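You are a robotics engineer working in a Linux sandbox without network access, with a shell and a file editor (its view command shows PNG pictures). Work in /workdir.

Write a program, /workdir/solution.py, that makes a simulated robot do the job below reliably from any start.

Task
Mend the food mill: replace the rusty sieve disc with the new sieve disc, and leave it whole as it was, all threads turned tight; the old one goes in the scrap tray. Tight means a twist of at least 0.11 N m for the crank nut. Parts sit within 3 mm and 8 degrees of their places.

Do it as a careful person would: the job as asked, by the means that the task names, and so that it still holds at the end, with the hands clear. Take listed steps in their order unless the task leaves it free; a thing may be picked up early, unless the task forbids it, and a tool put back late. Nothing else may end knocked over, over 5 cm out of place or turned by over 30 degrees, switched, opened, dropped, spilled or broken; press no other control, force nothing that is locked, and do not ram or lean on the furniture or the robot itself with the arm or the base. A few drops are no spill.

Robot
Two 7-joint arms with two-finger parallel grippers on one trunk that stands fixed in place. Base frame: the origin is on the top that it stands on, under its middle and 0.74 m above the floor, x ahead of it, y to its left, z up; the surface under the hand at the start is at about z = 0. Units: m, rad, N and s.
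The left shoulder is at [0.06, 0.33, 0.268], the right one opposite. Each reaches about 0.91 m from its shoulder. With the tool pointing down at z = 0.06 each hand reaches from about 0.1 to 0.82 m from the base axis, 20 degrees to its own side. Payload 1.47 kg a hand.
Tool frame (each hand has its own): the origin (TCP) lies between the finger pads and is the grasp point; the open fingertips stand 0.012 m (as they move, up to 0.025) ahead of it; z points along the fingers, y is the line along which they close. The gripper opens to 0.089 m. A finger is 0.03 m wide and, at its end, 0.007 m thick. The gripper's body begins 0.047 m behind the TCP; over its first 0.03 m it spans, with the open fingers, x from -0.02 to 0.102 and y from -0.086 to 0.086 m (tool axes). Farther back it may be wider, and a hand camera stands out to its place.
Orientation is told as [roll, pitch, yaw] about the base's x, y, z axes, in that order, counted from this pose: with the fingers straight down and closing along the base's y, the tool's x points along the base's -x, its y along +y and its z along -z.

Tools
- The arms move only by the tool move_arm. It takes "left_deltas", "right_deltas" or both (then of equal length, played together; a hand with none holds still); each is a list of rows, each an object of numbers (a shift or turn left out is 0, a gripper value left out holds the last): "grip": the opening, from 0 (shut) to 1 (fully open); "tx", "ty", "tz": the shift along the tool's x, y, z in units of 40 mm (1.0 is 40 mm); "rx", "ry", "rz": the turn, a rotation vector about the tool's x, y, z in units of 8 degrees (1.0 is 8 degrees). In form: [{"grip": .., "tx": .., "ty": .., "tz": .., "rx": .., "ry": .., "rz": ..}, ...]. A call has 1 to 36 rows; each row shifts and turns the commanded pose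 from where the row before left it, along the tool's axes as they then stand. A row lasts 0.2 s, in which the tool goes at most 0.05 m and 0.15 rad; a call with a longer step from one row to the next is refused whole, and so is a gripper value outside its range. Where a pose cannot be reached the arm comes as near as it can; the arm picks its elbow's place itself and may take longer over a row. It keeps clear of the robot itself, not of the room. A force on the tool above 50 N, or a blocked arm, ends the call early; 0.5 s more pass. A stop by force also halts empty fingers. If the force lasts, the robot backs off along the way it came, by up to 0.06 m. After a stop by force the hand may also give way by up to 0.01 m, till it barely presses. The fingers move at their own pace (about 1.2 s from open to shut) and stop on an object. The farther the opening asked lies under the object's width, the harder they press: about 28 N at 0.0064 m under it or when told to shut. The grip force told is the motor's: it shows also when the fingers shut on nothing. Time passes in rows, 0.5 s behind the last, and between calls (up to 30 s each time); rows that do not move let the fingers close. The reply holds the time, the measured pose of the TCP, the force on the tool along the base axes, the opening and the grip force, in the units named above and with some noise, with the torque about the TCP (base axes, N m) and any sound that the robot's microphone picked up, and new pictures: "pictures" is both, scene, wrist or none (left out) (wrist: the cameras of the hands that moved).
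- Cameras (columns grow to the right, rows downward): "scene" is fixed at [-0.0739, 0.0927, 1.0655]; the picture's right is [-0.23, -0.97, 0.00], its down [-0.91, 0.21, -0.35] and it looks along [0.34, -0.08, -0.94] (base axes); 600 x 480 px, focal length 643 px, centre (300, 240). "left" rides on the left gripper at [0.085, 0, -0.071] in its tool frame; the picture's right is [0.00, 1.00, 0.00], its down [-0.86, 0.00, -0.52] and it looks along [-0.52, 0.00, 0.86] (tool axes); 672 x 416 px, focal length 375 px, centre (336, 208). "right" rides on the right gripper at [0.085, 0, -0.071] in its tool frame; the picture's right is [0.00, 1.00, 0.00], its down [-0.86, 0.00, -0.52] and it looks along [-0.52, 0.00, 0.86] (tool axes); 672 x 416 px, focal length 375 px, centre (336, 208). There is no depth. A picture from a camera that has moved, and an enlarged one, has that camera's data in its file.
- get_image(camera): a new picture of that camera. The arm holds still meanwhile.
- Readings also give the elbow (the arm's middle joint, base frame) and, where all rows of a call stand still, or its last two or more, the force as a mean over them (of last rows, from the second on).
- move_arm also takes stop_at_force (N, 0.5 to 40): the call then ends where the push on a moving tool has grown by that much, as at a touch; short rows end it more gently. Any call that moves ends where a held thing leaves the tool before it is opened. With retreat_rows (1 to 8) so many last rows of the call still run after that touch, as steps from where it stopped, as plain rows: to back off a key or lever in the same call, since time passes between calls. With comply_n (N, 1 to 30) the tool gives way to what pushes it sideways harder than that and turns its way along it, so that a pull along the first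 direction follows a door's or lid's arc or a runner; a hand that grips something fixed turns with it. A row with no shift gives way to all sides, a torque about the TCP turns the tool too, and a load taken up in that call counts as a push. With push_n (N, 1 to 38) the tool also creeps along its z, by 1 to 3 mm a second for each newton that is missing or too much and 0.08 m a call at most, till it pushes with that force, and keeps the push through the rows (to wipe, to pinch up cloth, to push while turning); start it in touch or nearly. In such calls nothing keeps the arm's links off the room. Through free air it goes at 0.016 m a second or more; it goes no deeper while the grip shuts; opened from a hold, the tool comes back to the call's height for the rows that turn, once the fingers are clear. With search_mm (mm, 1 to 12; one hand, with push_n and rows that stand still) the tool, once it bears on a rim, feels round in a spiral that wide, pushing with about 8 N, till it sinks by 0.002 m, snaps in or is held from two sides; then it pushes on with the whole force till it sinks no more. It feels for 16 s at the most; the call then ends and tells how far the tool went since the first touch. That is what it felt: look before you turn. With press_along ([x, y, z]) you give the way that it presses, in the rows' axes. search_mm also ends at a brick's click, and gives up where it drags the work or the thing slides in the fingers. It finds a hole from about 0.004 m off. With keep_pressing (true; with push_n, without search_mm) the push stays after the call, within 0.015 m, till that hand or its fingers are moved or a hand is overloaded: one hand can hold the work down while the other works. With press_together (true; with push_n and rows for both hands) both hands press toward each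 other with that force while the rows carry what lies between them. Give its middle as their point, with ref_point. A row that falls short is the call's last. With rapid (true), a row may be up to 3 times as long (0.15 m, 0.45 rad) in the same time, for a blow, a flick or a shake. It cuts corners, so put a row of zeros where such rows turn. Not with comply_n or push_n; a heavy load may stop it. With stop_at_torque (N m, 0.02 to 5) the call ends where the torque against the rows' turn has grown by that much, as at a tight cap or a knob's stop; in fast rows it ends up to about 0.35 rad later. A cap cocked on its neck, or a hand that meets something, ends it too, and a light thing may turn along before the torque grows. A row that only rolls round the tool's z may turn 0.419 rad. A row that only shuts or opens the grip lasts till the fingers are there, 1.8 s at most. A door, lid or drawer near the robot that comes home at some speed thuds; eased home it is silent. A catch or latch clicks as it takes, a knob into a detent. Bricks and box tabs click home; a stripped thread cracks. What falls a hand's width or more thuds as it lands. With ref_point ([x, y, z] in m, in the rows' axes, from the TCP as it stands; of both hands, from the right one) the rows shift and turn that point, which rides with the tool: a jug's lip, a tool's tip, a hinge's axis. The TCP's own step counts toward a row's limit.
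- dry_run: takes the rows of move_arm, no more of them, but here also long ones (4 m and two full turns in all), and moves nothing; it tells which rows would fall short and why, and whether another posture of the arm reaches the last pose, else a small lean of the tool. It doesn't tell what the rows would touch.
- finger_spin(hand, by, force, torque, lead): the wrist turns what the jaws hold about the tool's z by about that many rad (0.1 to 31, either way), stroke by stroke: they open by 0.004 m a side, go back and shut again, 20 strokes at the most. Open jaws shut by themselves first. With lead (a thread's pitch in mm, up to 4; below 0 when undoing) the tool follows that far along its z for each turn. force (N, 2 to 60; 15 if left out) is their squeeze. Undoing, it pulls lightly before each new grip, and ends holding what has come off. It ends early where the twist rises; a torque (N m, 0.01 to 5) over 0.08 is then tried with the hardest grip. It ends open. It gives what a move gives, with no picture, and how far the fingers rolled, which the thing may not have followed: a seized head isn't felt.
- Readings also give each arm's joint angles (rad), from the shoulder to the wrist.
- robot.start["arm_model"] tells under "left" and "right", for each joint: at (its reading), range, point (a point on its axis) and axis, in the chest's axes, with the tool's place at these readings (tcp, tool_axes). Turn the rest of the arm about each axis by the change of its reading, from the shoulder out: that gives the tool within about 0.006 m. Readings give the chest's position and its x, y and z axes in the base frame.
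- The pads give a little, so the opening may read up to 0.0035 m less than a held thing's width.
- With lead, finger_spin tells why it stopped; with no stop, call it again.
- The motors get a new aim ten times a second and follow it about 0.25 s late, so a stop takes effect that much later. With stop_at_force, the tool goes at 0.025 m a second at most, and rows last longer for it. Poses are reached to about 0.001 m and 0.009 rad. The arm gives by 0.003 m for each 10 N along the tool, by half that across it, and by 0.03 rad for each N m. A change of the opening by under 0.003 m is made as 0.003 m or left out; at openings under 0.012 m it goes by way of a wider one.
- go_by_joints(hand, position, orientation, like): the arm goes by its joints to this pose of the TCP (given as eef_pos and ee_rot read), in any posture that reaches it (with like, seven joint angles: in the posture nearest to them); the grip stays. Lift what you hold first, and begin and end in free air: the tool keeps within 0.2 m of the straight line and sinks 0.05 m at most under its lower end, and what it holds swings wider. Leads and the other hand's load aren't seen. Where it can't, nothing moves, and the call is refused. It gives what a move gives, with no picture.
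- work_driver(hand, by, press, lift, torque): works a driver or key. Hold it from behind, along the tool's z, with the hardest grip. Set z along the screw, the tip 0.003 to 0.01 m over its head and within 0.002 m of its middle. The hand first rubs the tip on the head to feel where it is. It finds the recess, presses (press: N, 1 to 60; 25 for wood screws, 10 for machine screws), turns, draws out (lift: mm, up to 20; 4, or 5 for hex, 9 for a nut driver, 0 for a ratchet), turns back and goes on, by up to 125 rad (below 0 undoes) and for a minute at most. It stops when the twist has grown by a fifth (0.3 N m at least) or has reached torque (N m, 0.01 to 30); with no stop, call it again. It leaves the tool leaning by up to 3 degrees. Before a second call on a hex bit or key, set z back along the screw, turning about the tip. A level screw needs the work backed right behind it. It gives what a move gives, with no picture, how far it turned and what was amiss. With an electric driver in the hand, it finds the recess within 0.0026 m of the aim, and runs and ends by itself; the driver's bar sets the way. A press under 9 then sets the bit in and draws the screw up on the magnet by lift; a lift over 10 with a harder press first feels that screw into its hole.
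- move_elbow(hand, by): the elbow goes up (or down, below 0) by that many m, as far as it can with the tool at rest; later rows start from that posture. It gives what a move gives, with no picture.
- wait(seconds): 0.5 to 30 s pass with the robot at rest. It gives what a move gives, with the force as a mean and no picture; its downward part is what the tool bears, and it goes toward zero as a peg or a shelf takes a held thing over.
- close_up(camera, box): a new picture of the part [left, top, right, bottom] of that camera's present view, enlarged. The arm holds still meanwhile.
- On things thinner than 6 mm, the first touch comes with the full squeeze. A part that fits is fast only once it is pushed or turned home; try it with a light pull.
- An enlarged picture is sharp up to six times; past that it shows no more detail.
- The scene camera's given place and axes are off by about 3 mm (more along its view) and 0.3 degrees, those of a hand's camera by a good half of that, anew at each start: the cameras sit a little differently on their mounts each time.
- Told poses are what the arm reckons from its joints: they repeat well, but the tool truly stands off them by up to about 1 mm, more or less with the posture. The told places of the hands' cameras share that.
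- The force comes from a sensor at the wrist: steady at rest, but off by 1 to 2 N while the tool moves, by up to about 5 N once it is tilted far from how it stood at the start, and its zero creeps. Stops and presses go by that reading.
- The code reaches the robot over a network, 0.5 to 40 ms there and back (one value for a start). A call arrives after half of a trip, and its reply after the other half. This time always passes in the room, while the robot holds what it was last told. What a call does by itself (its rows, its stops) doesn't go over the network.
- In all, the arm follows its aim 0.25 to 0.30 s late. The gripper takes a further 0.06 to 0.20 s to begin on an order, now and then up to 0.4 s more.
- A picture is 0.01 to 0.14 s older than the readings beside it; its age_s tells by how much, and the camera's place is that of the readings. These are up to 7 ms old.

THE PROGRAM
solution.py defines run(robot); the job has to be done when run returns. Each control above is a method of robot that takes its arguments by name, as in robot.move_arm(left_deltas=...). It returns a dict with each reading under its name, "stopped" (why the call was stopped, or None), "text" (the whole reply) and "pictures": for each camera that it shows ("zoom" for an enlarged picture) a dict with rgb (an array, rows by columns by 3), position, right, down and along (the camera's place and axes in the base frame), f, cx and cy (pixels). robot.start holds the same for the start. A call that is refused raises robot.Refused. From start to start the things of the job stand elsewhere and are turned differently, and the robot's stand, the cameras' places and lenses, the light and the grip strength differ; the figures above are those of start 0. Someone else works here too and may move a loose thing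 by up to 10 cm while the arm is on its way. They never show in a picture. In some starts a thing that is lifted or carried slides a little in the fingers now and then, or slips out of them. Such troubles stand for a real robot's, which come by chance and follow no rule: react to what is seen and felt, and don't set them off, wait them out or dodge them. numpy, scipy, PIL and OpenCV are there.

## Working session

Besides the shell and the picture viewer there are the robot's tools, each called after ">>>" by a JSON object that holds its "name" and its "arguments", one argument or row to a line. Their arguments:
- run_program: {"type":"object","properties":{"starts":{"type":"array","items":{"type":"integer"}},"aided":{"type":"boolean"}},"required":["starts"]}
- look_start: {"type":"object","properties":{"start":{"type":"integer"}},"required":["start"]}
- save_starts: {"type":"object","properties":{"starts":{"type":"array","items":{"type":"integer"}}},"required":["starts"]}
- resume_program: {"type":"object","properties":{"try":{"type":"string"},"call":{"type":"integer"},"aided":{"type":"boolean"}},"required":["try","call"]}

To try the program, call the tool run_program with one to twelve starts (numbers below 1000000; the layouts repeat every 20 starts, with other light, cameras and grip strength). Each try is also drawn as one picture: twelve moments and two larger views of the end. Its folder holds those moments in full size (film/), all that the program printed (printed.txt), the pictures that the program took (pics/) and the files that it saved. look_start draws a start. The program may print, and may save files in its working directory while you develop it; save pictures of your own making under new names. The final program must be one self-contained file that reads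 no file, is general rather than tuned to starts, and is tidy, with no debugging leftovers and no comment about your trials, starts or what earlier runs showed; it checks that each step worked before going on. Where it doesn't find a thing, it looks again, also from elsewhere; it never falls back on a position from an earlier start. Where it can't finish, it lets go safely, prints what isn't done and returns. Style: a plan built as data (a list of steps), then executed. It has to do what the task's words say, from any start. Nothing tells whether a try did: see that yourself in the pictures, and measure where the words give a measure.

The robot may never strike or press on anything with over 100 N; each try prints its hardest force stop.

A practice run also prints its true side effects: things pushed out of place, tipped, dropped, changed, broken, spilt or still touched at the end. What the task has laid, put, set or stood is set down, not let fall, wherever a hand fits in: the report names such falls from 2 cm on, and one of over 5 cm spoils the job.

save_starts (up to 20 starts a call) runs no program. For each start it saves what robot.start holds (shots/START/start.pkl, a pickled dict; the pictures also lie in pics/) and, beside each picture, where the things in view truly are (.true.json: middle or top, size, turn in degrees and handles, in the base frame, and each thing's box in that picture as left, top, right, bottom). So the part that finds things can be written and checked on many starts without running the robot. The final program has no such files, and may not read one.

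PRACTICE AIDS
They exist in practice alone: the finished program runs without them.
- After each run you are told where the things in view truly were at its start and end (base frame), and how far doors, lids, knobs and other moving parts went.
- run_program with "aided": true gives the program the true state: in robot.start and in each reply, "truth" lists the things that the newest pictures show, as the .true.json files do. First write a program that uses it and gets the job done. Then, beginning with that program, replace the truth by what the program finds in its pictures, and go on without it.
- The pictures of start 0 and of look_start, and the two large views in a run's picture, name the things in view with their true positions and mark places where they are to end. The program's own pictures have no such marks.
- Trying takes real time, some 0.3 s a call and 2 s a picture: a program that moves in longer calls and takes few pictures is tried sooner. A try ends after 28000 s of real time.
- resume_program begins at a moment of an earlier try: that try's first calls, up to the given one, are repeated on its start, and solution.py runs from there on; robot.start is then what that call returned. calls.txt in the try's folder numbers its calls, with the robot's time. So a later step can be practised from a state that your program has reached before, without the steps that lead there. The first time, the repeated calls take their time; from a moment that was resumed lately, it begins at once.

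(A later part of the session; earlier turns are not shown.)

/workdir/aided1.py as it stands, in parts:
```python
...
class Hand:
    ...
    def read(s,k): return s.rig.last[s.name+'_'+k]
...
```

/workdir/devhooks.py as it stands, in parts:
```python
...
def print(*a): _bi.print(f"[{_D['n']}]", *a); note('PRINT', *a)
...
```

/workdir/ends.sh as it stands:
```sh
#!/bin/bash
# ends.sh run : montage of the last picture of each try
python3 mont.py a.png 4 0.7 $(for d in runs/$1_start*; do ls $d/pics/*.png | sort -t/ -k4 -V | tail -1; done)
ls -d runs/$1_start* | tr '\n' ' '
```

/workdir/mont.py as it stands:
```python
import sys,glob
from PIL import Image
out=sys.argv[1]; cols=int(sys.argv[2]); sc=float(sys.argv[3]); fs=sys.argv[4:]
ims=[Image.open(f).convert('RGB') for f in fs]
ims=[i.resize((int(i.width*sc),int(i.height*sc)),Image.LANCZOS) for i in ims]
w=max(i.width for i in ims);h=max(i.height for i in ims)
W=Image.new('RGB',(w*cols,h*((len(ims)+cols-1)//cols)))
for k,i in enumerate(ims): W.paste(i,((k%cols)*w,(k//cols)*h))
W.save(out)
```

>>> {"name": "run_program", "arguments": {
  "starts": [700,701,702,703,704,705,706,707,708,709,710,711],
  "aided": false
}}

```text
start 700: the program ran to its end; ended at 752 s after 371 calls; force stops 0; side effects: none; picture: runs/081_start700/film.png
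truly, at the start (base frame, m): food mill bowl middle [0.265, -0.015, 0.059], turned -142.0 degrees; sieve disc middle [0.349, -0.301, 0.01], turned -163.0 degrees; mill paddle middle [0.212, -0.045, 0.07], turned -142.0 degrees; mill crank middle [0.193, -0.06, 0.11], turned -142.0 degrees; crank nut middle [0.219, -0.04, 0.117], turned -142.0 degrees; rusty sieve disc middle [0.219, -0.04, 0.042], turned -142.0 degrees; leaflet middle [0.572, -0.148, 0.133], turned -88.0 degrees; scrap tray middle [0.3, 0.27, 0.01], turned -90.0 degrees
truly, at the end (base frame, m): food mill bowl middle [0.26, -0.019, 0.059], turned -145.0 degrees; sieve disc middle [0.214, -0.041, 0.042], turned -105.0 degrees; mill paddle middle [0.207, -0.046, 0.07], turned -144.0 degrees; mill crank middle [0.188, -0.06, 0.11], turned -145.0 degrees; crank nut middle [0.213, -0.041, 0.117], turned -27.0 degrees; rusty sieve disc middle [0.301, 0.272, 0.014], turned -113.0 degrees; scrap tray inside top [0.3, 0.27, 0.004], turned -90.0 degrees
put the rusty disc in the scrap tray: the rusty sieve disc slipped out of the fingers
The mill is mended.

start 701: the program ran to its end; ended at 628 s after 334 calls; force stops 0; side effects: none; picture: runs/081_start701/film.png
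truly, at the start (base frame, m): food mill bowl middle [0.208, -0.015, 0.059], turned -85.0 degrees; sieve disc middle [0.336, -0.268, 0.01], turned 176.0 degrees; mill paddle middle [0.203, -0.075, 0.07], turned -85.0 degrees; mill crank middle [0.206, -0.099, 0.11], turned -85.0 degrees; crank nut middle [0.203, -0.066, 0.117], turned -85.0 degrees; rusty sieve disc middle [0.203, -0.066, 0.042], turned -85.0 degrees; scrap tray inside top [0.3, 0.27, 0.004], turned -90.0 degrees; leaflet middle [0.601, 0.019, 0.133], turned -109.0 degrees; scrap tray middle [0.3, 0.27, 0.01], turned -90.0 degrees
truly, at the end (base frame, m): food mill bowl middle [0.21, -0.015, 0.059], turned -86.0 degrees; sieve disc middle [0.205, -0.067, 0.042], turned -140.0 degrees; mill paddle middle [0.206, -0.075, 0.07], turned -87.0 degrees; mill crank middle [0.208, -0.098, 0.111], turned -87.0 degrees; crank nut middle [0.206, -0.067, 0.117], turned -173.0 degrees; rusty sieve disc middle [0.3, 0.272, 0.014], turned -48.0 degrees; scrap tray inside top [0.3, 0.27, 0.004], turned -90.0 degrees
The mill is mended.

start 702: the program ran to its end; ended at 650 s after 347 calls; force stops 0; side effects: none; picture: runs/081_start702/film.png
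truly, at the start (base frame, m): food mill bowl middle [0.318, -0.039, 0.059], turned -91.0 degrees; sieve disc middle [0.332, -0.313, 0.01], turned 16.0 degrees; mill paddle middle [0.309, -0.098, 0.07], turned -91.0 degrees; mill crank middle [0.309, -0.122, 0.11], turned -91.0 degrees; crank nut middle [0.309, -0.09, 0.117], turned -91.0 degrees; rusty sieve disc middle [0.309, -0.09, 0.042], turned -91.0 degrees; scrap tray inside top [0.25, 0.32, 0.004], turned -90.0 degrees; leaflet middle [0.592, -0.04, 0.133], turned -96.0 degrees; scrap tray middle [0.25, 0.32, 0.01], turned -90.0 degrees
truly, at the end (base frame, m): food mill bowl middle [0.314, -0.042, 0.059], turned -92.0 degrees; sieve disc middle [0.304, -0.093, 0.042], turned 54.0 degrees; mill paddle middle [0.303, -0.101, 0.07], turned -91.0 degrees; mill crank middle [0.303, -0.124, 0.11], turned -93.0 degrees; crank nut middle [0.304, -0.093, 0.117], turned 26.0 degrees; rusty sieve disc middle [0.25, 0.323, 0.014], turned -56.0 degrees; scrap tray inside top [0.25, 0.32, 0.004], turned -90.0 degrees
The mill is mended.

start 703: the program ran to its end; ended at 653 s after 337 calls; force stops 0; side effects: none; picture: runs/081_start703/film.png
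truly, at the start (base frame, m): food mill bowl middle [0.247, -0.044, 0.059], turned -110.0 degrees; sieve disc middle [0.303, -0.353, 0.01], turned -136.0 degrees; mill paddle middle [0.219, -0.097, 0.07], turned -110.0 degrees; mill crank middle [0.211, -0.119, 0.11], turned -110.0 degrees; crank nut middle [0.222, -0.089, 0.117], turned -110.0 degrees; rusty sieve disc middle [0.222, -0.089, 0.042], turned -110.0 degrees; scrap tray inside top [0.3, 0.27, 0.004], turned -90.0 degrees; leaflet middle [0.608, -0.1, 0.133], turned -75.0 degrees; scrap tray middle [0.3, 0.27, 0.01], turned -90.0 degrees
truly, at the end (base frame, m): food mill bowl middle [0.245, -0.045, 0.059], turned -111.0 degrees; sieve disc middle [0.219, -0.09, 0.042], turned -72.0 degrees; mill paddle middle [0.217, -0.097, 0.07], turned -107.0 degrees; mill crank middle [0.209, -0.119, 0.11], turned -109.0 degrees; crank nut middle [0.219, -0.09, 0.117], turned -140.0 degrees; rusty sieve disc middle [0.3, 0.271, 0.014], turned -63.0 degrees; scrap tray inside top [0.3, 0.27, 0.004], turned -90.0 degrees
The mill is mended.

start 704: the program ran to its end; ended at 666 s after 339 calls; force stops 0; side effects: none; picture: runs/081_start704/film.png
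truly, at the start (base frame, m): food mill bowl middle [0.317, 0.02, 0.059], turned -95.0 degrees; sieve disc middle [0.338, -0.249, 0.01], turned -3.0 degrees; mill paddle middle [0.303, -0.039, 0.07], turned -95.0 degrees; mill crank middle [0.301, -0.063, 0.11], turned -95.0 degrees; crank nut middle [0.304, -0.031, 0.117], turned -95.0 degrees; rusty sieve disc middle [0.304, -0.031, 0.042], turned -95.0 degrees; scrap tray inside top [0.3, 0.27, 0.004], turned -90.0 degrees; leaflet middle [0.592, -0.022, 0.133], turned -105.0 degrees; scrap tray middle [0.3, 0.27, 0.01], turned -90.0 degrees
truly, at the end (base frame, m): food mill bowl middle [0.315, 0.018, 0.059], turned -97.0 degrees; rusty sieve disc middle [0.3, 0.272, 0.014], turned -55.0 degrees; scrap tray inside top [0.3, 0.27, 0.004], turned -90.0 degrees
The mill is mended.

start 705: the program ran to its end; ended at 664 s after 347 calls; force stops 0; side effects: none; picture: runs/081_start705/film.png
truly, at the start (base frame, m): food mill bowl middle [0.38, -0.017, 0.059], turned -60.0 degrees; sieve disc middle [0.197, -0.311, 0.01], turned 17.0 degrees; mill paddle middle [0.402, -0.074, 0.07], turned -60.0 degrees; mill crank middle [0.414, -0.094, 0.11], turned -60.0 degrees; crank nut middle [0.398, -0.066, 0.117], turned -60.0 degrees; rusty sieve disc middle [0.398, -0.066, 0.042], turned -60.0 degrees; scrap tray inside top [0.3, 0.27, 0.004], turned -90.0 degrees; scrap tray middle [0.3, 0.27, 0.01], turned -90.0 degrees; leaflet middle [0.668, -0.004, 0.133], turned -89.0 degrees
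truly, at the end (base frame, m): food mill bowl middle [0.381, -0.018, 0.059], turned -61.0 degrees; sieve disc middle [0.399, -0.067, 0.042], turned 113.0 degrees; mill paddle middle [0.402, -0.074, 0.07], turned -63.0 degrees; mill crank middle [0.413, -0.095, 0.11], turned -64.0 degrees; rusty sieve disc middle [0.3, 0.271, 0.014], turned -22.0 degrees; scrap tray inside top [0.3, 0.27, 0.004], turned -90.0 degrees
put the new disc in: the new sieve disc cannot be brought true over the post
The mill is mended.

start 706: the program ran to its end; ended at 683 s after 361 calls; force stops 0; side effects: none; picture: runs/081_start706/film.png
truly, at the start (base frame, m): food mill bowl middle [0.342, -0.044, 0.059], turned -89.0 degrees; sieve disc middle [0.241, -0.284, 0.01], turned -93.0 degrees; mill paddle middle [0.334, -0.104, 0.07], turned -89.0 degrees; mill crank middle [0.335, -0.127, 0.11], turned -89.0 degrees; crank nut middle [0.334, -0.095, 0.117], turned -89.0 degrees; rusty sieve disc middle [0.334, -0.095, 0.042], turned -89.0 degrees; scrap tray inside top [0.3, 0.27, 0.004], turned -90.0 degrees; leaflet middle [0.621, -0.071, 0.133], turned -104.0 degrees
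truly, at the end (base frame, m): food mill bowl middle [0.339, -0.046, 0.059], turned -89.0 degrees; sieve disc middle [0.331, -0.097, 0.042], turned -67.0 degrees; mill paddle middle [0.331, -0.106, 0.07], turned -91.0 degrees; mill crank middle [0.331, -0.129, 0.111], turned -92.0 degrees; crank nut middle [0.331, -0.097, 0.117], turned 27.0 degrees; rusty sieve disc middle [0.3, 0.27, 0.014], turned -42.0 degrees; scrap tray inside top [0.3, 0.27, 0.004], turned -90.0 degrees
The mill is mended.

start 707: the program ran to its end; ended at 623 s after 321 calls; force stops 0; side effects: none; picture: runs/081_start707/film.png
truly, at the start (base frame, m): food mill bowl middle [0.304, 0.003, 0.059], turned -71.0 degrees; sieve disc middle [0.245, -0.293, 0.01], turned 118.0 degrees; mill paddle middle [0.316, -0.056, 0.07], turned -71.0 degrees; mill crank middle [0.324, -0.078, 0.11], turned -71.0 degrees; crank nut middle [0.313, -0.048, 0.117], turned -71.0 degrees; rusty sieve disc middle [0.313, -0.048, 0.042], turned -71.0 degrees; scrap tray inside top [0.3, 0.27, 0.004], turned -90.0 degrees; leaflet middle [0.652, -0.005, 0.133], turned -95.0 degrees; scrap tray middle [0.3, 0.27, 0.01], turned -90.0 degrees
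truly, at the end (base frame, m): food mill bowl middle [0.305, 0.001, 0.059], turned -73.0 degrees; sieve disc middle [0.312, -0.051, 0.042], turned 157.0 degrees; mill paddle middle [0.315, -0.059, 0.07], turned -73.0 degrees; mill crank middle [0.321, -0.081, 0.11], turned -75.0 degrees; crank nut middle [0.312, -0.051, 0.117], turned 87.0 degrees; rusty sieve disc middle [0.3, 0.271, 0.014], turned -30.0 degrees; scrap tray inside top [0.3, 0.27, 0.004], turned -90.0 degrees
The mill is mended.

start 708: the program ran to its end; ended at 641 s after 329 calls; force stops 0; side effects: none; picture: runs/081_start708/film.png
truly, at the start (base frame, m): food mill bowl middle [0.379, -0.146, 0.059], turned -75.0 degrees; sieve disc middle [0.209, -0.45, 0.01], turned -15.0 degrees; mill paddle middle [0.386, -0.206, 0.07], turned -75.0 degrees; mill crank middle [0.393, -0.228, 0.11], turned -75.0 degrees; crank nut middle [0.384, -0.197, 0.117], turned -75.0 degrees; rusty sieve disc middle [0.384, -0.197, 0.042], turned -75.0 degrees; scrap tray inside top [0.3, 0.12, 0.004], turned -90.0 degrees; leaflet middle [0.647, -0.24, 0.133], turned -89.0 degrees; scrap tray middle [0.3, 0.12, 0.01], turned -90.0 degrees
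truly, at the end (base frame, m): food mill bowl middle [0.382, -0.147, 0.059], turned -77.0 degrees; sieve disc middle [0.386, -0.199, 0.042], turned 45.0 degrees; mill paddle middle [0.387, -0.207, 0.07], turned -75.0 degrees; mill crank middle [0.394, -0.229, 0.111], turned -76.0 degrees; crank nut middle [0.386, -0.199, 0.117], turned 12.0 degrees; rusty sieve disc middle [0.3, 0.122, 0.014], turned -77.0 degrees; scrap tray inside top [0.3, 0.12, 0.004], turned -90.0 degrees
put the new disc in: the new sieve disc slipped out of the fingers
The mill is mended.

start 709: the program ran to its end; ended at 670 s after 351 calls; force stops 0; side effects: none; picture: runs/081_start709/film.png
truly, at the start (base frame, m): food mill bowl middle [0.321, -0.017, 0.059], turned -90.0 degrees; sieve disc middle [0.227, -0.27, 0.01], turned -167.0 degrees; mill paddle middle [0.313, -0.077, 0.07], turned -90.0 degrees; mill crank middle [0.313, -0.1, 0.11], turned -90.0 degrees; crank nut middle [0.313, -0.068, 0.117], turned -90.0 degrees; rusty sieve disc middle [0.313, -0.068, 0.042], turned -90.0 degrees; scrap tray inside top [0.25, 0.32, 0.004], turned -90.0 degrees; leaflet middle [0.585, 0.006, 0.133], turned -99.0 degrees; scrap tray middle [0.25, 0.32, 0.01], turned -90.0 degrees
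truly, at the end (base frame, m): rusty sieve disc middle [0.25, 0.322, 0.014], turned -47.0 degrees; scrap tray inside top [0.25, 0.32, 0.004], turned -90.0 degrees
The mill is mended.

start 710: the program ran to its end; ended at 638 s after 330 calls; force stops 0; side effects: none; picture: runs/081_start710/film.png
truly, at the start (base frame, m): food mill bowl middle [0.347, 0.112, 0.059], turned -95.0 degrees; sieve disc middle [0.162, -0.181, 0.01], turned -6.0 degrees; mill paddle middle [0.332, 0.053, 0.07], turned -95.0 degrees; mill crank middle [0.331, 0.03, 0.11], turned -95.0 degrees; crank nut middle [0.334, 0.062, 0.117], turned -95.0 degrees; rusty sieve disc middle [0.334, 0.062, 0.042], turned -95.0 degrees; scrap tray inside top [0.3, 0.37, 0.004], turned -90.0 degrees; scrap tray middle [0.3, 0.37, 0.01], turned -90.0 degrees; leaflet middle [0.615, 0.063, 0.133], turned -97.0 degrees
truly, at the end (base frame, m): food mill bowl middle [0.348, 0.11, 0.059], turned -96.0 degrees; sieve disc middle [0.334, 0.061, 0.042], turned -1.0 degrees; mill paddle middle [0.333, 0.052, 0.07], turned -96.0 degrees; rusty sieve disc middle [0.301, 0.37, 0.014], turned -41.0 degrees; scrap tray inside top [0.3, 0.37, 0.004], turned -90.0 degrees; scrap tray middle [0.3, 0.37, 0.01], turned -90.0 degrees
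The mill is mended.

start 711: the program ran to its end; ended at 672 s after 346 calls; force stops 0; side effects: none; picture: runs/081_start711/film.png
truly, at the start (base frame, m): food mill bowl middle [0.263, 0.015, 0.059], turned -96.0 degrees; sieve disc middle [0.296, -0.238, 0.01], turned -105.0 degrees; mill paddle middle [0.248, -0.044, 0.07], turned -96.0 degrees; mill crank middle [0.246, -0.067, 0.11], turned -96.0 degrees; crank nut middle [0.249, -0.035, 0.117], turned -96.0 degrees; rusty sieve disc middle [0.249, -0.035, 0.042], turned -96.0 degrees; scrap tray inside top [0.3, 0.27, 0.004], turned -90.0 degrees; leaflet middle [0.646, 0.01, 0.133], turned -81.0 degrees; scrap tray middle [0.3, 0.27, 0.01], turned -90.0 degrees
truly, at the end (base frame, m): food mill bowl middle [0.261, 0.011, 0.059], turned -99.0 degrees; sieve disc middle [0.245, -0.039, 0.042], turned -67.0 degrees; mill paddle middle [0.244, -0.047, 0.07], turned -100.0 degrees; mill crank middle [0.239, -0.07, 0.11], turned -102.0 degrees; crank nut middle [0.245, -0.039, 0.117], turned -125.0 degrees; rusty sieve disc middle [0.3, 0.272, 0.014], turned -50.0 degrees; scrap tray inside top [0.3, 0.27, 0.004], turned -90.0 degrees
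put the crank back: the crank slipped out of the fingers
The mill is mended.
```

```bash
cd /workdir; python3 measure.py 081 | cut -c1-170; ./ends.sh 081; cp a.png ends081.png; echo; ls runs/081_start705/pics/*.png | xargs -n1 basename | sed -n '30,50p' | tr '\n' ' '; python3 mont.py b.png 4 0.6 $(ls runs/081_start705/pics/*.png | sed -n '35,42p')
```

```text
081_start700     mill moved  5.4 mm  -3 deg | disc 0.2mm t1 paddle 0.9mm t1 y+0 crank 1.2mm t2 y+0 nut 0.1mm t0
081_start701     mill moved  2.0 mm  -1 deg | disc 0.8mm t0 paddle 1.2mm t1 y-2 crank 0.9mm t1 y-2 nut 0.2mm t0
081_start702     mill moved  6.4 mm  -2 deg | disc 0.8mm t1 paddle 1.0mm t1 y+1 crank 0.6mm t2 y-0 nut 0.2mm t1
081_start703     mill moved  2.7 mm  -1 deg | disc 0.6mm t1 paddle 0.9mm t1 y+3 crank 1.5mm t2 y+2 nut 0.2mm t0
081_start704     mill moved  3.7 mm  -2 deg | disc 0.7mm t1 paddle 0.7mm t0 y+1 crank 1.1mm t1 y+0 nut 0.4mm t0
081_start705     mill moved  1.3 mm  -1 deg | disc 0.9mm t0 paddle 1.6mm t1 y-2 crank 1.4mm t1 y-3 nut 0.4mm t1
081_start706     mill moved  3.9 mm  -0 deg | disc 0.9mm t1 paddle 0.9mm t1 y-3 crank 0.5mm t2 y-2 nut 0.2mm t0
081_start707     mill moved  3.2 mm  -2 deg | disc 0.6mm t0 paddle 1.4mm t1 y-121 crank 0.9mm t2 y-1 nut 0.4mm t1
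081_start708     mill moved  2.4 mm  -2 deg | disc 1.3mm t2 paddle 0.6mm t0 y+0 crank 1.5mm t2 y+1 nut 0.5mm t0
081_start709     mill moved  4.9 mm  -1 deg | disc 0.3mm t1 paddle 0.5mm t0 y-1 crank 0.6mm t2 y-2 nut 0.7mm t0
081_start710     mill moved  1.8 mm  -1 deg | disc 1.0mm t0 paddle 1.2mm t0 y-1 crank 0.7mm t3 y-2 nut 0.2mm t1
081_start711     mill moved  5.1 mm  -2 deg | disc 0.6mm t0 paddle 0.9mm t0 y-2 crank 1.1mm t2 y-3 nut 0.2mm t1
runs/081_start700 runs/081_start701 runs/081_start702 runs/081_start703 runs/081_start704 runs/081_start705 runs/081_start706 runs/081_start707 runs/081_start708 runs/081_start709 runs/081_start710 runs/081_start711 
189_left.png 193_left.png 202_left.png 208_left.png 215_left.png 229_right.png 233_right.png 238_right.png 244_right.png 251_right.png 259_right.png 264_right.png 268_right.png 281_right.png 286_right.png 289_right.png 293_right.png 302_right.png 307_right.png 311_right.png 315_right.png 
```

View /workdir/ends081.png

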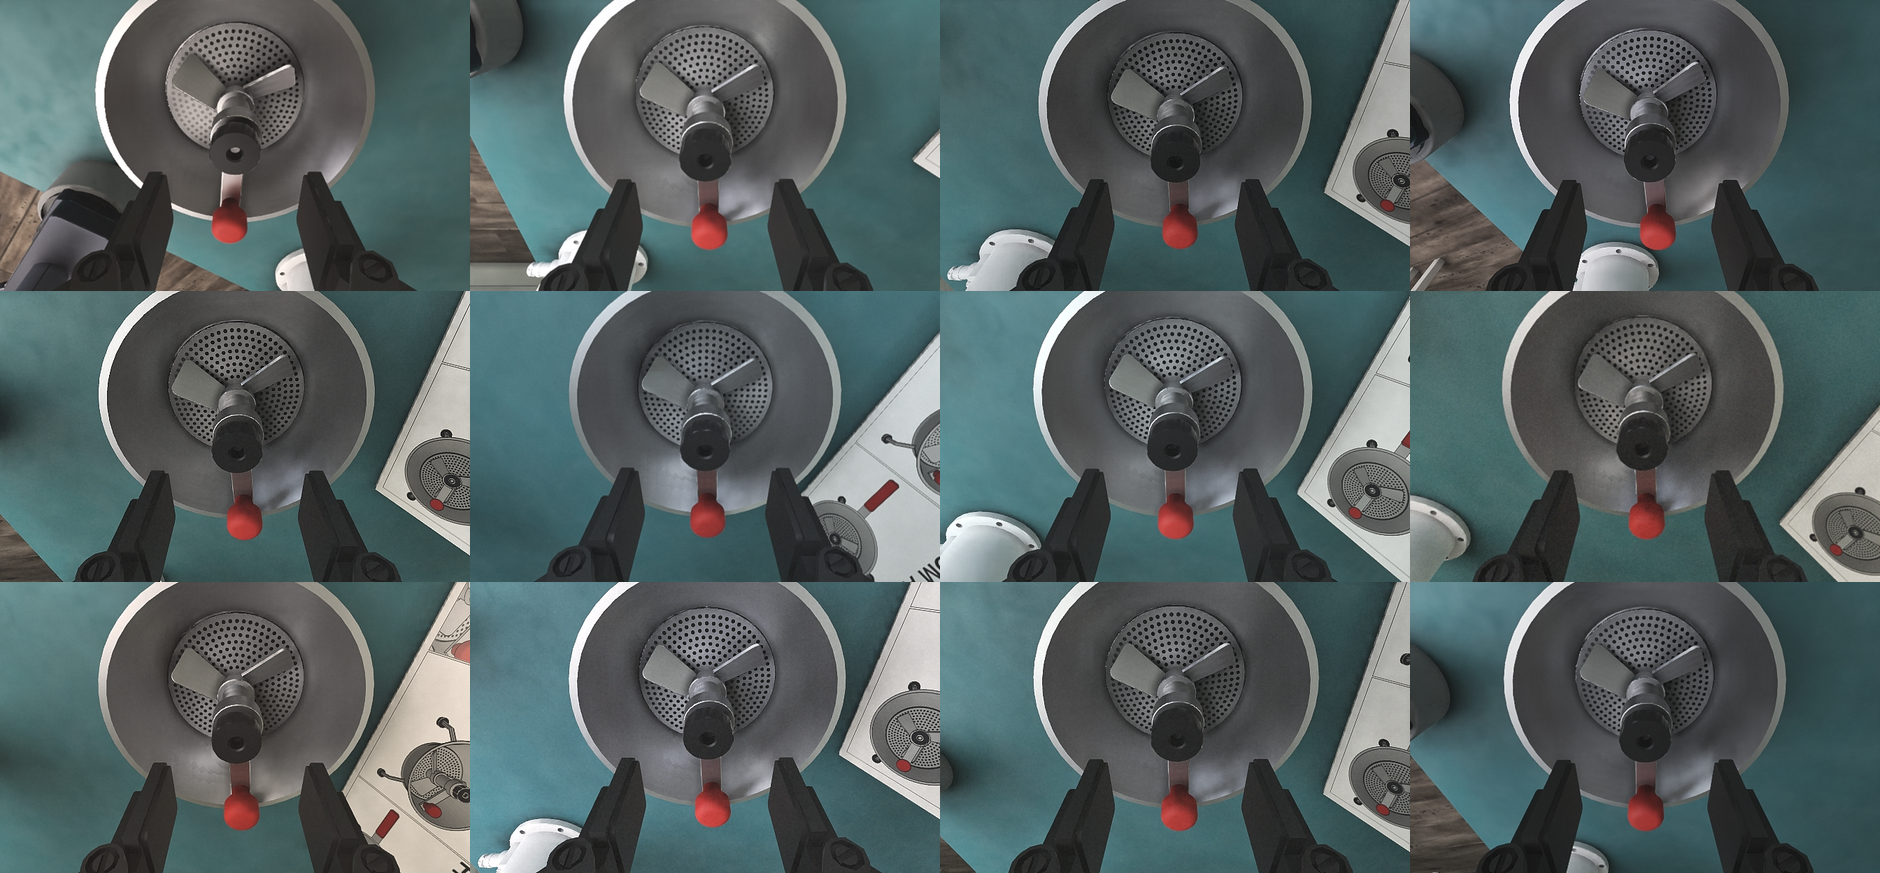

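View /workdir/b.png

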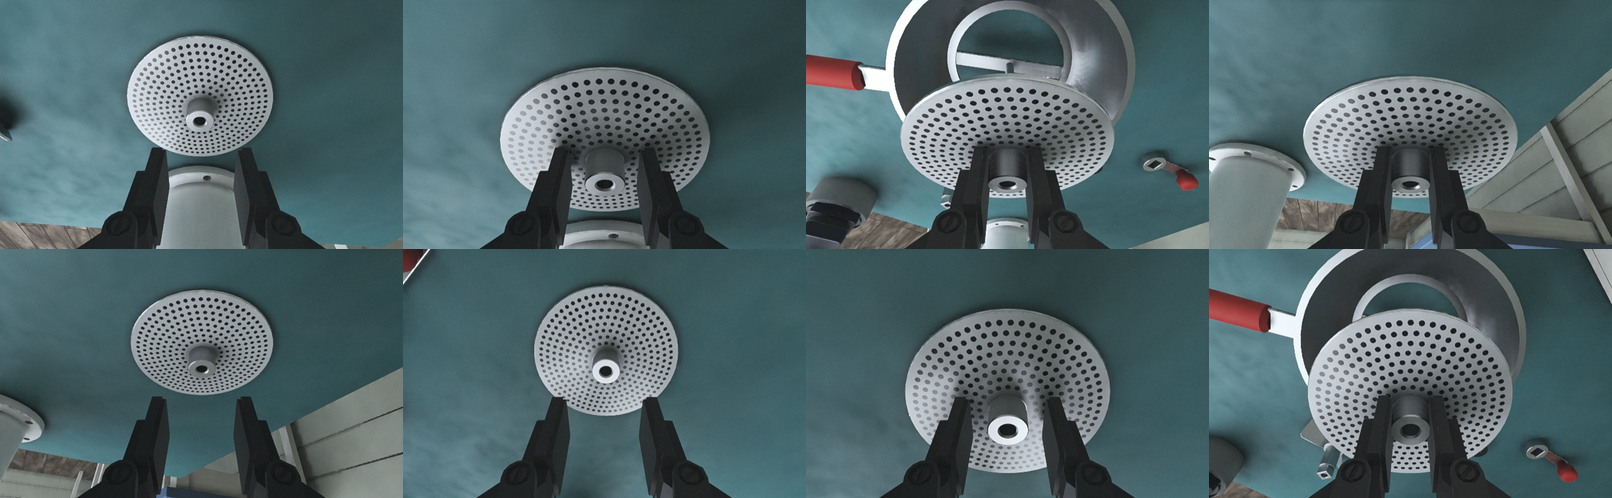

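>>> {"name": "run_program", "arguments": {
  "starts": [712,713,714,715,716,717,718,719,720,721,722,723],
  "aided": false
}}

```text
start 712: the program ran to its end; ended at 654 s after 335 calls; force stops 0; side effects: none; picture: runs/082_start712/film.png
truly, at the start (base frame, m): food mill bowl middle [0.407, 0.007, 0.059], turned -90.0 degrees; sieve disc middle [0.116, -0.158, 0.01], turned -53.0 degrees; mill paddle middle [0.399, -0.053, 0.07], turned -90.0 degrees; mill crank middle [0.399, -0.077, 0.11], turned -90.0 degrees; crank nut middle [0.399, -0.044, 0.117], turned -90.0 degrees; rusty sieve disc middle [0.399, -0.044, 0.042], turned -90.0 degrees; scrap tray inside top [0.3, 0.27, 0.004], turned -90.0 degrees; leaflet middle [0.649, 0.078, 0.133], turned -97.0 degrees; scrap tray middle [0.3, 0.27, 0.01], turned -90.0 degrees
truly, at the end (base frame, m): food mill bowl middle [0.406, 0.004, 0.059], turned -91.0 degrees; rusty sieve disc middle [0.3, 0.271, 0.014], turned -55.0 degrees; scrap tray inside top [0.3, 0.27, 0.004], turned -90.0 degrees
The mill is mended.

start 713: the program ran to its end; ended at 645 s after 328 calls; force stops 0; side effects: none; picture: runs/082_start713/film.png
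truly, at the start (base frame, m): food mill bowl middle [0.283, -0.035, 0.059], turned -79.0 degrees; sieve disc middle [0.287, -0.333, 0.01], turned -138.0 degrees; mill paddle middle [0.285, -0.095, 0.07], turned -79.0 degrees; mill crank middle [0.29, -0.119, 0.11], turned -79.0 degrees; crank nut middle [0.284, -0.087, 0.117], turned -79.0 degrees; rusty sieve disc middle [0.284, -0.087, 0.042], turned -79.0 degrees; scrap tray inside top [0.25, 0.27, 0.004], turned -90.0 degrees; leaflet middle [0.56, 0.083, 0.133], turned -101.0 degrees; scrap tray middle [0.25, 0.27, 0.01], turned -90.0 degrees
truly, at the end (base frame, m): rusty sieve disc middle [0.25, 0.272, 0.014], turned -62.0 degrees; scrap tray inside top [0.25, 0.27, 0.004], turned -90.0 degrees
The mill is mended.

start 714: the program ran to its end; ended at 827 s after 425 calls; force stops 0; side effects: none; picture: runs/082_start714/film.png
truly, at the start (base frame, m): food mill bowl middle [0.251, -0.002, 0.059], turned -91.0 degrees; sieve disc middle [0.272, -0.299, 0.01], turned -34.0 degrees; mill paddle middle [0.24, -0.062, 0.07], turned -91.0 degrees; mill crank middle [0.24, -0.085, 0.11], turned -91.0 degrees; crank nut middle [0.241, -0.053, 0.117], turned -91.0 degrees; rusty sieve disc middle [0.241, -0.053, 0.042], turned -91.0 degrees; leaflet middle [0.569, -0.094, 0.133], turned -78.0 degrees; scrap tray middle [0.3, 0.27, 0.01], turned -90.0 degrees
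truly, at the end (base frame, m): food mill bowl middle [0.241, -0.002, 0.059], turned -90.0 degrees; sieve disc middle [0.232, -0.053, 0.042], turned 16.0 degrees; mill paddle middle [0.233, -0.061, 0.07], turned -86.0 degrees; mill crank middle [0.233, -0.085, 0.11], turned -89.0 degrees; crank nut middle [0.233, -0.053, 0.117], turned -133.0 degrees; rusty sieve disc middle [0.3, 0.267, 0.014], turned -52.0 degrees; scrap tray inside top [0.3, 0.27, 0.004], turned -90.0 degrees
put the rusty disc in the scrap tray: the rusty sieve disc slipped out of the fingers
put the paddle back: the paddle slipped out of the fingers
The mill is mended.

start 715: the program ran to its end; ended at 626 s after 321 calls; force stops 0; side effects: none; picture: runs/082_start715/film.png
truly, at the start (base frame, m): food mill bowl middle [0.348, 0.002, 0.059], turned -69.0 degrees; sieve disc middle [0.224, -0.271, 0.01], turned -151.0 degrees; mill paddle middle [0.361, -0.058, 0.07], turned -69.0 degrees; mill crank middle [0.37, -0.079, 0.11], turned -69.0 degrees; crank nut middle [0.358, -0.049, 0.117], turned -69.0 degrees; rusty sieve disc middle [0.358, -0.049, 0.042], turned -69.0 degrees; scrap tray inside top [0.3, 0.27, 0.004], turned -90.0 degrees; leaflet middle [0.65, -0.02, 0.133], turned -96.0 degrees; scrap tray middle [0.3, 0.27, 0.01], turned -90.0 degrees
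truly, at the end (base frame, m): food mill bowl middle [0.348, 0.004, 0.059], turned -69.0 degrees; sieve disc middle [0.359, -0.047, 0.042], turned -118.0 degrees; mill paddle middle [0.362, -0.054, 0.07], turned -67.0 degrees; mill crank middle [0.372, -0.075, 0.11], turned -68.0 degrees; crank nut middle [0.359, -0.047, 0.117], turned 19.0 degrees; rusty sieve disc middle [0.3, 0.273, 0.014], turned -30.0 degrees; scrap tray inside top [0.3, 0.27, 0.004], turned -90.0 degrees
The mill is mended.

start 716: the program ran to its end; ended at 613 s after 318 calls; force stops 0; side effects: none; picture: runs/082_start716/film.png
truly, at the start (base frame, m): food mill bowl middle [0.39, -0.142, 0.059], turned -94.0 degrees; sieve disc middle [0.293, -0.42, 0.01], turned -130.0 degrees; mill paddle middle [0.377, -0.201, 0.07], turned -94.0 degrees; mill crank middle [0.376, -0.224, 0.11], turned -94.0 degrees; crank nut middle [0.378, -0.192, 0.117], turned -94.0 degrees; rusty sieve disc middle [0.378, -0.192, 0.042], turned -94.0 degrees; scrap tray inside top [0.25, 0.17, 0.004], turned -90.0 degrees; leaflet middle [0.621, -0.137, 0.133], turned -92.0 degrees; scrap tray middle [0.25, 0.17, 0.01], turned -90.0 degrees
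truly, at the end (base frame, m): food mill bowl middle [0.392, -0.144, 0.059], turned -95.0 degrees; sieve disc middle [0.379, -0.195, 0.042], turned -88.0 degrees; mill paddle middle [0.379, -0.203, 0.07], turned -93.0 degrees; mill crank middle [0.378, -0.226, 0.11], turned -95.0 degrees; crank nut middle [0.38, -0.195, 0.117], turned 6.0 degrees; rusty sieve disc middle [0.251, 0.173, 0.014], turned -67.0 degrees; scrap tray inside top [0.25, 0.17, 0.004], turned -90.0 degrees
The mill is mended.

start 717: the program ran to its end; ended at 635 s after 328 calls; force stops 0; side effects: none; picture: runs/082_start717/film.png
truly, at the start (base frame, m): food mill bowl middle [0.205, -0.037, 0.059], turned -84.0 degrees; sieve disc middle [0.202, -0.295, 0.01], turned -111.0 degrees; mill paddle middle [0.202, -0.097, 0.07], turned -84.0 degrees; mill crank middle [0.205, -0.121, 0.11], turned -84.0 degrees; crank nut middle [0.202, -0.089, 0.117], turned -84.0 degrees; rusty sieve disc middle [0.202, -0.089, 0.042], turned -84.0 degrees; scrap tray inside top [0.25, 0.22, 0.004], turned -90.0 degrees; leaflet middle [0.549, 0.059, 0.133], turned -98.0 degrees; scrap tray middle [0.25, 0.22, 0.01], turned -90.0 degrees
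truly, at the end (base frame, m): food mill bowl middle [0.208, -0.035, 0.059], turned -85.0 degrees; sieve disc middle [0.203, -0.087, 0.042], turned -66.0 degrees; mill crank middle [0.207, -0.118, 0.11], turned -85.0 degrees; rusty sieve disc middle [0.25, 0.223, 0.014], turned -65.0 degrees; scrap tray inside top [0.25, 0.22, 0.004], turned -90.0 degrees
The mill is mended.

start 718: the program ran to its end; ended at 653 s after 332 calls; force stops 0; side effects: none; picture: runs/082_start718/film.png
truly, at the start (base frame, m): food mill bowl middle [0.397, 0.076, 0.059], turned -104.0 degrees; sieve disc middle [0.161, -0.181, 0.01], turned -31.0 degrees; mill paddle middle [0.374, 0.02, 0.07], turned -104.0 degrees; mill crank middle [0.369, -0.003, 0.11], turned -104.0 degrees; crank nut middle [0.377, 0.028, 0.117], turned -104.0 degrees; rusty sieve disc middle [0.377, 0.028, 0.042], turned -104.0 degrees; scrap tray inside top [0.3, 0.37, 0.004], turned -90.0 degrees; scrap tray middle [0.3, 0.37, 0.01], turned -90.0 degrees; leaflet middle [0.653, 0.132, 0.133], turned -93.0 degrees
truly, at the end (base frame, m): food mill bowl middle [0.399, 0.076, 0.059], turned -103.0 degrees; rusty sieve disc middle [0.3, 0.37, 0.014], turned -55.0 degrees; scrap tray inside top [0.3, 0.37, 0.004], turned -90.0 degrees; scrap tray middle [0.3, 0.37, 0.01], turned -90.0 degrees
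The mill is mended.

start 719: the program ran to its end; ended at 678 s after 352 calls; force stops 0; side effects: none; picture: runs/082_start719/film.png
truly, at the start (base frame, m): food mill bowl middle [0.212, -0.048, 0.059], turned -103.0 degrees; sieve disc middle [0.37, -0.336, 0.01], turned -23.0 degrees; mill paddle middle [0.189, -0.105, 0.07], turned -103.0 degrees; mill crank middle [0.185, -0.128, 0.11], turned -103.0 degrees; crank nut middle [0.192, -0.096, 0.117], turned -103.0 degrees; rusty sieve disc middle [0.192, -0.096, 0.042], turned -103.0 degrees; scrap tray inside top [0.25, 0.22, 0.004], turned -90.0 degrees; leaflet middle [0.535, -0.015, 0.133], turned -88.0 degrees; scrap tray middle [0.25, 0.22, 0.01], turned -90.0 degrees
truly, at the end (base frame, m): food mill bowl middle [0.215, -0.05, 0.059], turned -103.0 degrees; sieve disc middle [0.196, -0.098, 0.042], turned 38.0 degrees; mill paddle middle [0.193, -0.106, 0.07], turned -105.0 degrees; mill crank middle [0.189, -0.129, 0.111], turned -102.0 degrees; crank nut middle [0.195, -0.098, 0.117], turned 161.0 degrees; rusty sieve disc middle [0.25, 0.223, 0.014], turned -66.0 degrees; scrap tray inside top [0.25, 0.22, 0.004], turned -90.0 degrees
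The mill is mended.

start 720: the program ran to its end; ended at 677 s after 342 calls; force stops 0; side effects: none; picture: runs/082_start720/film.png
truly, at the start (base frame, m): food mill bowl middle [0.265, -0.015, 0.059], turned -142.0 degrees; sieve disc middle [0.349, -0.301, 0.01], turned -163.0 degrees; mill paddle middle [0.212, -0.045, 0.07], turned -142.0 degrees; mill crank middle [0.193, -0.06, 0.11], turned -142.0 degrees; crank nut middle [0.219, -0.04, 0.117], turned -142.0 degrees; rusty sieve disc middle [0.219, -0.04, 0.042], turned -142.0 degrees; leaflet middle [0.572, -0.148, 0.133], turned -88.0 degrees; scrap tray middle [0.3, 0.27, 0.01], turned -90.0 degrees
truly, at the end (base frame, m): food mill bowl middle [0.26, -0.016, 0.059], turned -143.0 degrees; sieve disc middle [0.213, -0.04, 0.042], turned -106.0 degrees; mill paddle middle [0.207, -0.045, 0.07], turned -141.0 degrees; mill crank middle [0.189, -0.06, 0.11], turned -143.0 degrees; crank nut middle [0.214, -0.04, 0.117], turned -14.0 degrees; rusty sieve disc middle [0.3, 0.269, 0.014], turned -104.0 degrees; scrap tray inside top [0.3, 0.27, 0.004], turned -90.0 degrees
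The mill is mended.

start 721: the program ran to its end; ended at 834 s after 432 calls; force stops 0; side effects: none; picture: runs/082_start721/film.png
truly, at the start (base frame, m): food mill bowl middle [0.208, -0.015, 0.059], turned -85.0 degrees; sieve disc middle [0.336, -0.268, 0.01], turned 176.0 degrees; mill paddle middle [0.203, -0.075, 0.07], turned -85.0 degrees; mill crank middle [0.206, -0.099, 0.11], turned -85.0 degrees; crank nut middle [0.203, -0.066, 0.117], turned -85.0 degrees; rusty sieve disc middle [0.203, -0.066, 0.042], turned -85.0 degrees; scrap tray inside top [0.3, 0.27, 0.004], turned -90.0 degrees; leaflet middle [0.601, 0.019, 0.133], turned -109.0 degrees; scrap tray middle [0.3, 0.27, 0.01], turned -90.0 degrees
truly, at the end (base frame, m): food mill bowl middle [0.207, -0.015, 0.059], turned -86.0 degrees; sieve disc middle [0.202, -0.066, 0.042], turned -135.0 degrees; mill paddle middle [0.203, -0.075, 0.07], turned -83.0 degrees; mill crank middle [0.205, -0.098, 0.11], turned -85.0 degrees; crank nut middle [0.202, -0.067, 0.117], turned -165.0 degrees; rusty sieve disc middle [0.3, 0.273, 0.014], turned -40.0 degrees; scrap tray inside top [0.3, 0.27, 0.004], turned -90.0 degrees
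put the paddle back: the paddle slipped out of the fingers
put the paddle back: the paddle slipped out of the fingers
put the paddle back: the paddle slipped out of the fingers
The mill is mended.

start 722: the program ran to its end; ended at 660 s after 347 calls; force stops 0; side effects: none; picture: runs/082_start722/film.png
truly, at the start (base frame, m): food mill bowl middle [0.318, -0.039, 0.059], turned -91.0 degrees; sieve disc middle [0.332, -0.313, 0.01], turned 16.0 degrees; mill paddle middle [0.309, -0.098, 0.07], turned -91.0 degrees; mill crank middle [0.309, -0.122, 0.11], turned -91.0 degrees; crank nut middle [0.309, -0.09, 0.117], turned -91.0 degrees; rusty sieve disc middle [0.309, -0.09, 0.042], turned -91.0 degrees; scrap tray inside top [0.25, 0.32, 0.004], turned -90.0 degrees; leaflet middle [0.592, -0.04, 0.133], turned -96.0 degrees; scrap tray middle [0.25, 0.32, 0.01], turned -90.0 degrees
truly, at the end (base frame, m): food mill bowl middle [0.318, -0.04, 0.059], turned -89.0 degrees; rusty sieve disc middle [0.25, 0.323, 0.014], turned -47.0 degrees; scrap tray inside top [0.25, 0.32, 0.004], turned -90.0 degrees
The mill is mended.

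start 723: the program ran to its end; ended at 670 s after 339 calls; force stops 0; side effects: none; picture: runs/082_start723/film.png
truly, at the start (base frame, m): food mill bowl middle [0.247, -0.044, 0.059], turned -110.0 degrees; sieve disc middle [0.303, -0.353, 0.01], turned -136.0 degrees; mill paddle middle [0.219, -0.097, 0.07], turned -110.0 degrees; mill crank middle [0.211, -0.119, 0.11], turned -110.0 degrees; crank nut middle [0.222, -0.089, 0.117], turned -110.0 degrees; rusty sieve disc middle [0.222, -0.089, 0.042], turned -110.0 degrees; scrap tray inside top [0.3, 0.27, 0.004], turned -90.0 degrees; leaflet middle [0.608, -0.1, 0.133], turned -75.0 degrees; scrap tray middle [0.3, 0.27, 0.01], turned -90.0 degrees
truly, at the end (base frame, m): food mill bowl middle [0.249, -0.043, 0.059], turned -109.0 degrees; sieve disc middle [0.224, -0.088, 0.042], turned -69.0 degrees; mill paddle middle [0.221, -0.096, 0.07], turned -111.0 degrees; mill crank middle [0.214, -0.119, 0.111], turned -109.0 degrees; crank nut middle [0.224, -0.088, 0.117], turned -146.0 degrees; rusty sieve disc middle [0.301, 0.27, 0.014], turned -55.0 degrees; scrap tray inside top [0.3, 0.27, 0.004], turned -90.0 degrees
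The mill is mended.
```

```bash
cd /workdir; md5sum solution.py old/final_v4.py runs/081_start700/solution.py runs/082_start723/solution.py; python3 measure.py 082 | cut -c1-150; cat runs/08[12]_start*/printed.txt | sort | uniq -c; python3 mont.py a.png 4 0.5 $(for d in runs/082_start*; do ls $d/pics/*.png | sort -V | tail -2 | head -1; done)
```

```text
f2a276d54f4837832c73980d3acf8327  solution.py
f2a276d54f4837832c73980d3acf8327  old/final_v4.py
f2a276d54f4837832c73980d3acf8327  runs/081_start700/solution.py
f2a276d54f4837832c73980d3acf8327  runs/082_start723/solution.py
082_start712     mill moved  3.2 mm  -1 deg | disc 0.3mm t1 paddle 1.4mm t1 y+2 crank 1.5mm t1 y+1 nut 0.2mm t1
082_start713     mill moved  0.5 mm  -1 deg | disc 0.6mm t0 paddle 1.4mm t1 y+121 crank 1.6mm t1 y+1 nut 0.3mm t1
082_start714     mill moved  8.4 mm  +1 deg | disc 0.5mm t1 paddle 0.7mm t0 y-117 crank 1.1mm t1 y+1 nut 0.6mm t1
082_start715     mill moved  2.6 mm  +0 deg | disc 0.3mm t1 paddle 0.8mm t1 y+1 crank 1.8mm t1 y+1 nut 0.2mm t0
082_start716     mill moved  2.8 mm  -1 deg | disc 1.2mm t0 paddle 0.9mm t0 y+0 crank 0.8mm t3 y-0 nut 0.2mm t1
082_start717     mill moved  2.5 mm  -1 deg | disc 0.6mm t1 paddle 0.6mm t1 y+1 crank 0.9mm t2 y+0 nut 0.1mm t1
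082_start718     mill moved  2.7 mm  +1 deg | disc 0.7mm t0 paddle 1.1mm t0 y+2 crank 0.5mm t3 y-1 nut 0.4mm t1
082_start719     mill moved  3.8 mm  +1 deg | disc 0.6mm t0 paddle 1.1mm t1 y-3 crank 0.7mm t2 y+1 nut 0.2mm t1
082_start720     mill moved  5.1 mm  -1 deg | disc 0.9mm t0 paddle 1.3mm t0 y+2 crank 1.4mm t2 y+1 nut 0.3mm t0
082_start721     mill moved  1.8 mm  -1 deg | disc 0.6mm t0 paddle 1.0mm t1 y-118 crank 1.6mm t3 y+2 nut 0.1mm t0
082_start722     mill moved  1.8 mm  +2 deg | disc 0.7mm t1 paddle 0.9mm t0 y+3 crank 2.0mm t2 y+2 nut 0.3mm t1
082_start723     mill moved  1.8 mm  +1 deg | disc 0.5mm t0 paddle 1.2mm t1 y-3 crank 1.0mm t2 y+1 nut 0.2mm t0
     24 The mill is mended.
      1 put the crank back: the crank slipped out of the fingers
      1 put the new disc in: the new sieve disc cannot be brought true over the post
      1 put the new disc in: the new sieve disc slipped out of the fingers
      4 put the paddle back: the paddle slipped out of the fingers
      2 put the rusty disc in the scrap tray: the rusty sieve disc slipped out of the fingers
```

View /workdir/a.png

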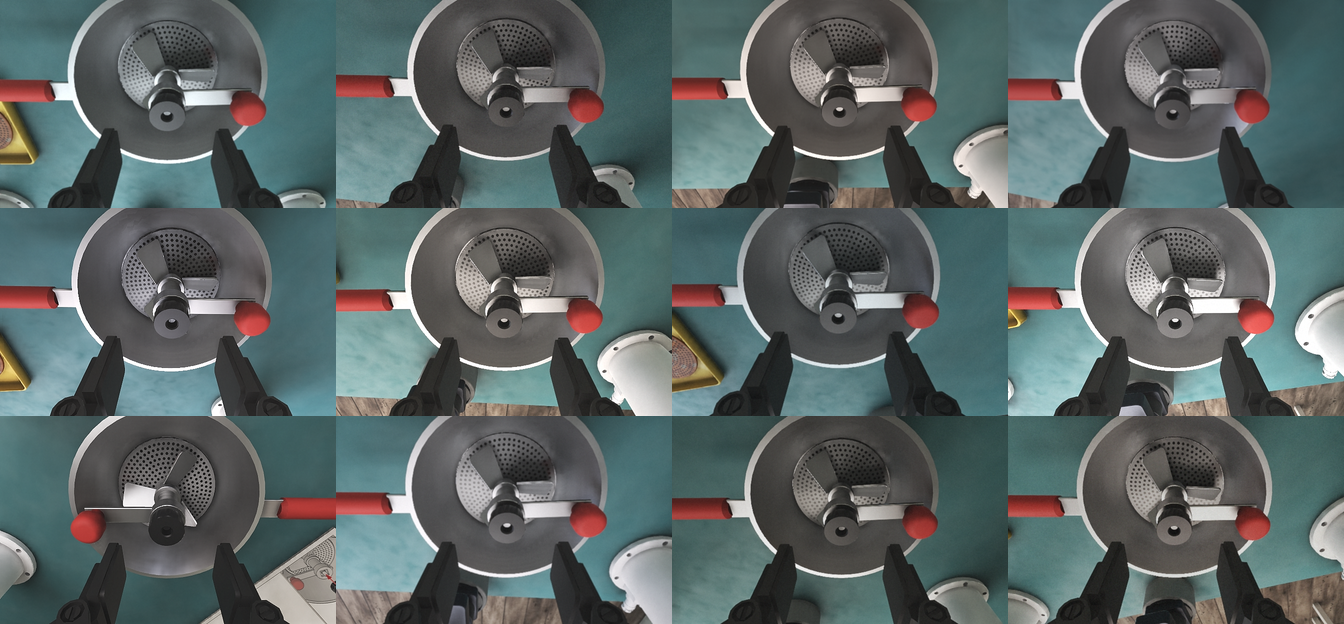

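```bash
cd /workdir && md5sum solution.py old/final_v4.py && wc -l solution.py && python3 -c "import ast;ast.parse(open('solution.py').read());print('parses')" && grep -nE "open\(|np\.load|pickle|imread|imwrite|truth|\.save\(" solution.py; grep -nE "^(import|from) " solution.py; grep -n "print(" solution.py; ls
```

```text
f2a276d54f4837832c73980d3acf8327  solution.py
f2a276d54f4837832c73980d3acf8327  old/final_v4.py
2265 solution.py
parses
8:import copy
9:import re
10:from contextlib import suppress
11:from dataclasses import dataclass, field, replace
12:from functools import cache, cached_property
13:from itertools import chain
15:import cv2
16:import numpy as np
17:from scipy.spatial import ConvexHull
18:from scipy.spatial.transform import Rotation
2251:            print(f'{step.aim}: {trouble}')
2263:            print('Not done: ' + '; '.join(rest.aim for rest in PLAN[number:]))
2265:    print('The mill is mended.')
a.png
aided1.py
b.png
build.py
c0.txt
c1.txt
dev.py
devhooks.py
e1.py
e2.py
e3.py
ed.py
ends.sh
ends081.png
f.sh
found.pkl
h0.pkl
h1.pkl
joints.py
lastv.py
lg.sh
m0.png
m1.png
m2l.pkl
m2left.pkl
m2r.pkl
m2right.pkl
m9r.pkl
measure.py
mj2.pkl
mj9.pkl
mont.py
mot1.py
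n0.txt
n1.txt
old
pics
runs
shots
solution.py
src
start0
t1.py
t10.py
t11.py
t12.py
t13.py
t14.py
t15.py
t16.py
t17.py
t18.py
t19.py
t2.py
t20.py
t21.py
t22.py
t23.py
t24.py
t25.py
t26.py
t27.py
t28.py
t29.py
t3.py
t4.py
t5.py
t6.py
t7.py
t8.py
t9.py
x1.py
x2.py
x3.py
x4.py
x5.py
xb.py
xdrop.py
xflat.py
xhoist.py
xloop.py
xnut.py
xp1.py
xp2.py
xpost.py
xprobe.py
xtrue.py
yaws.py
```

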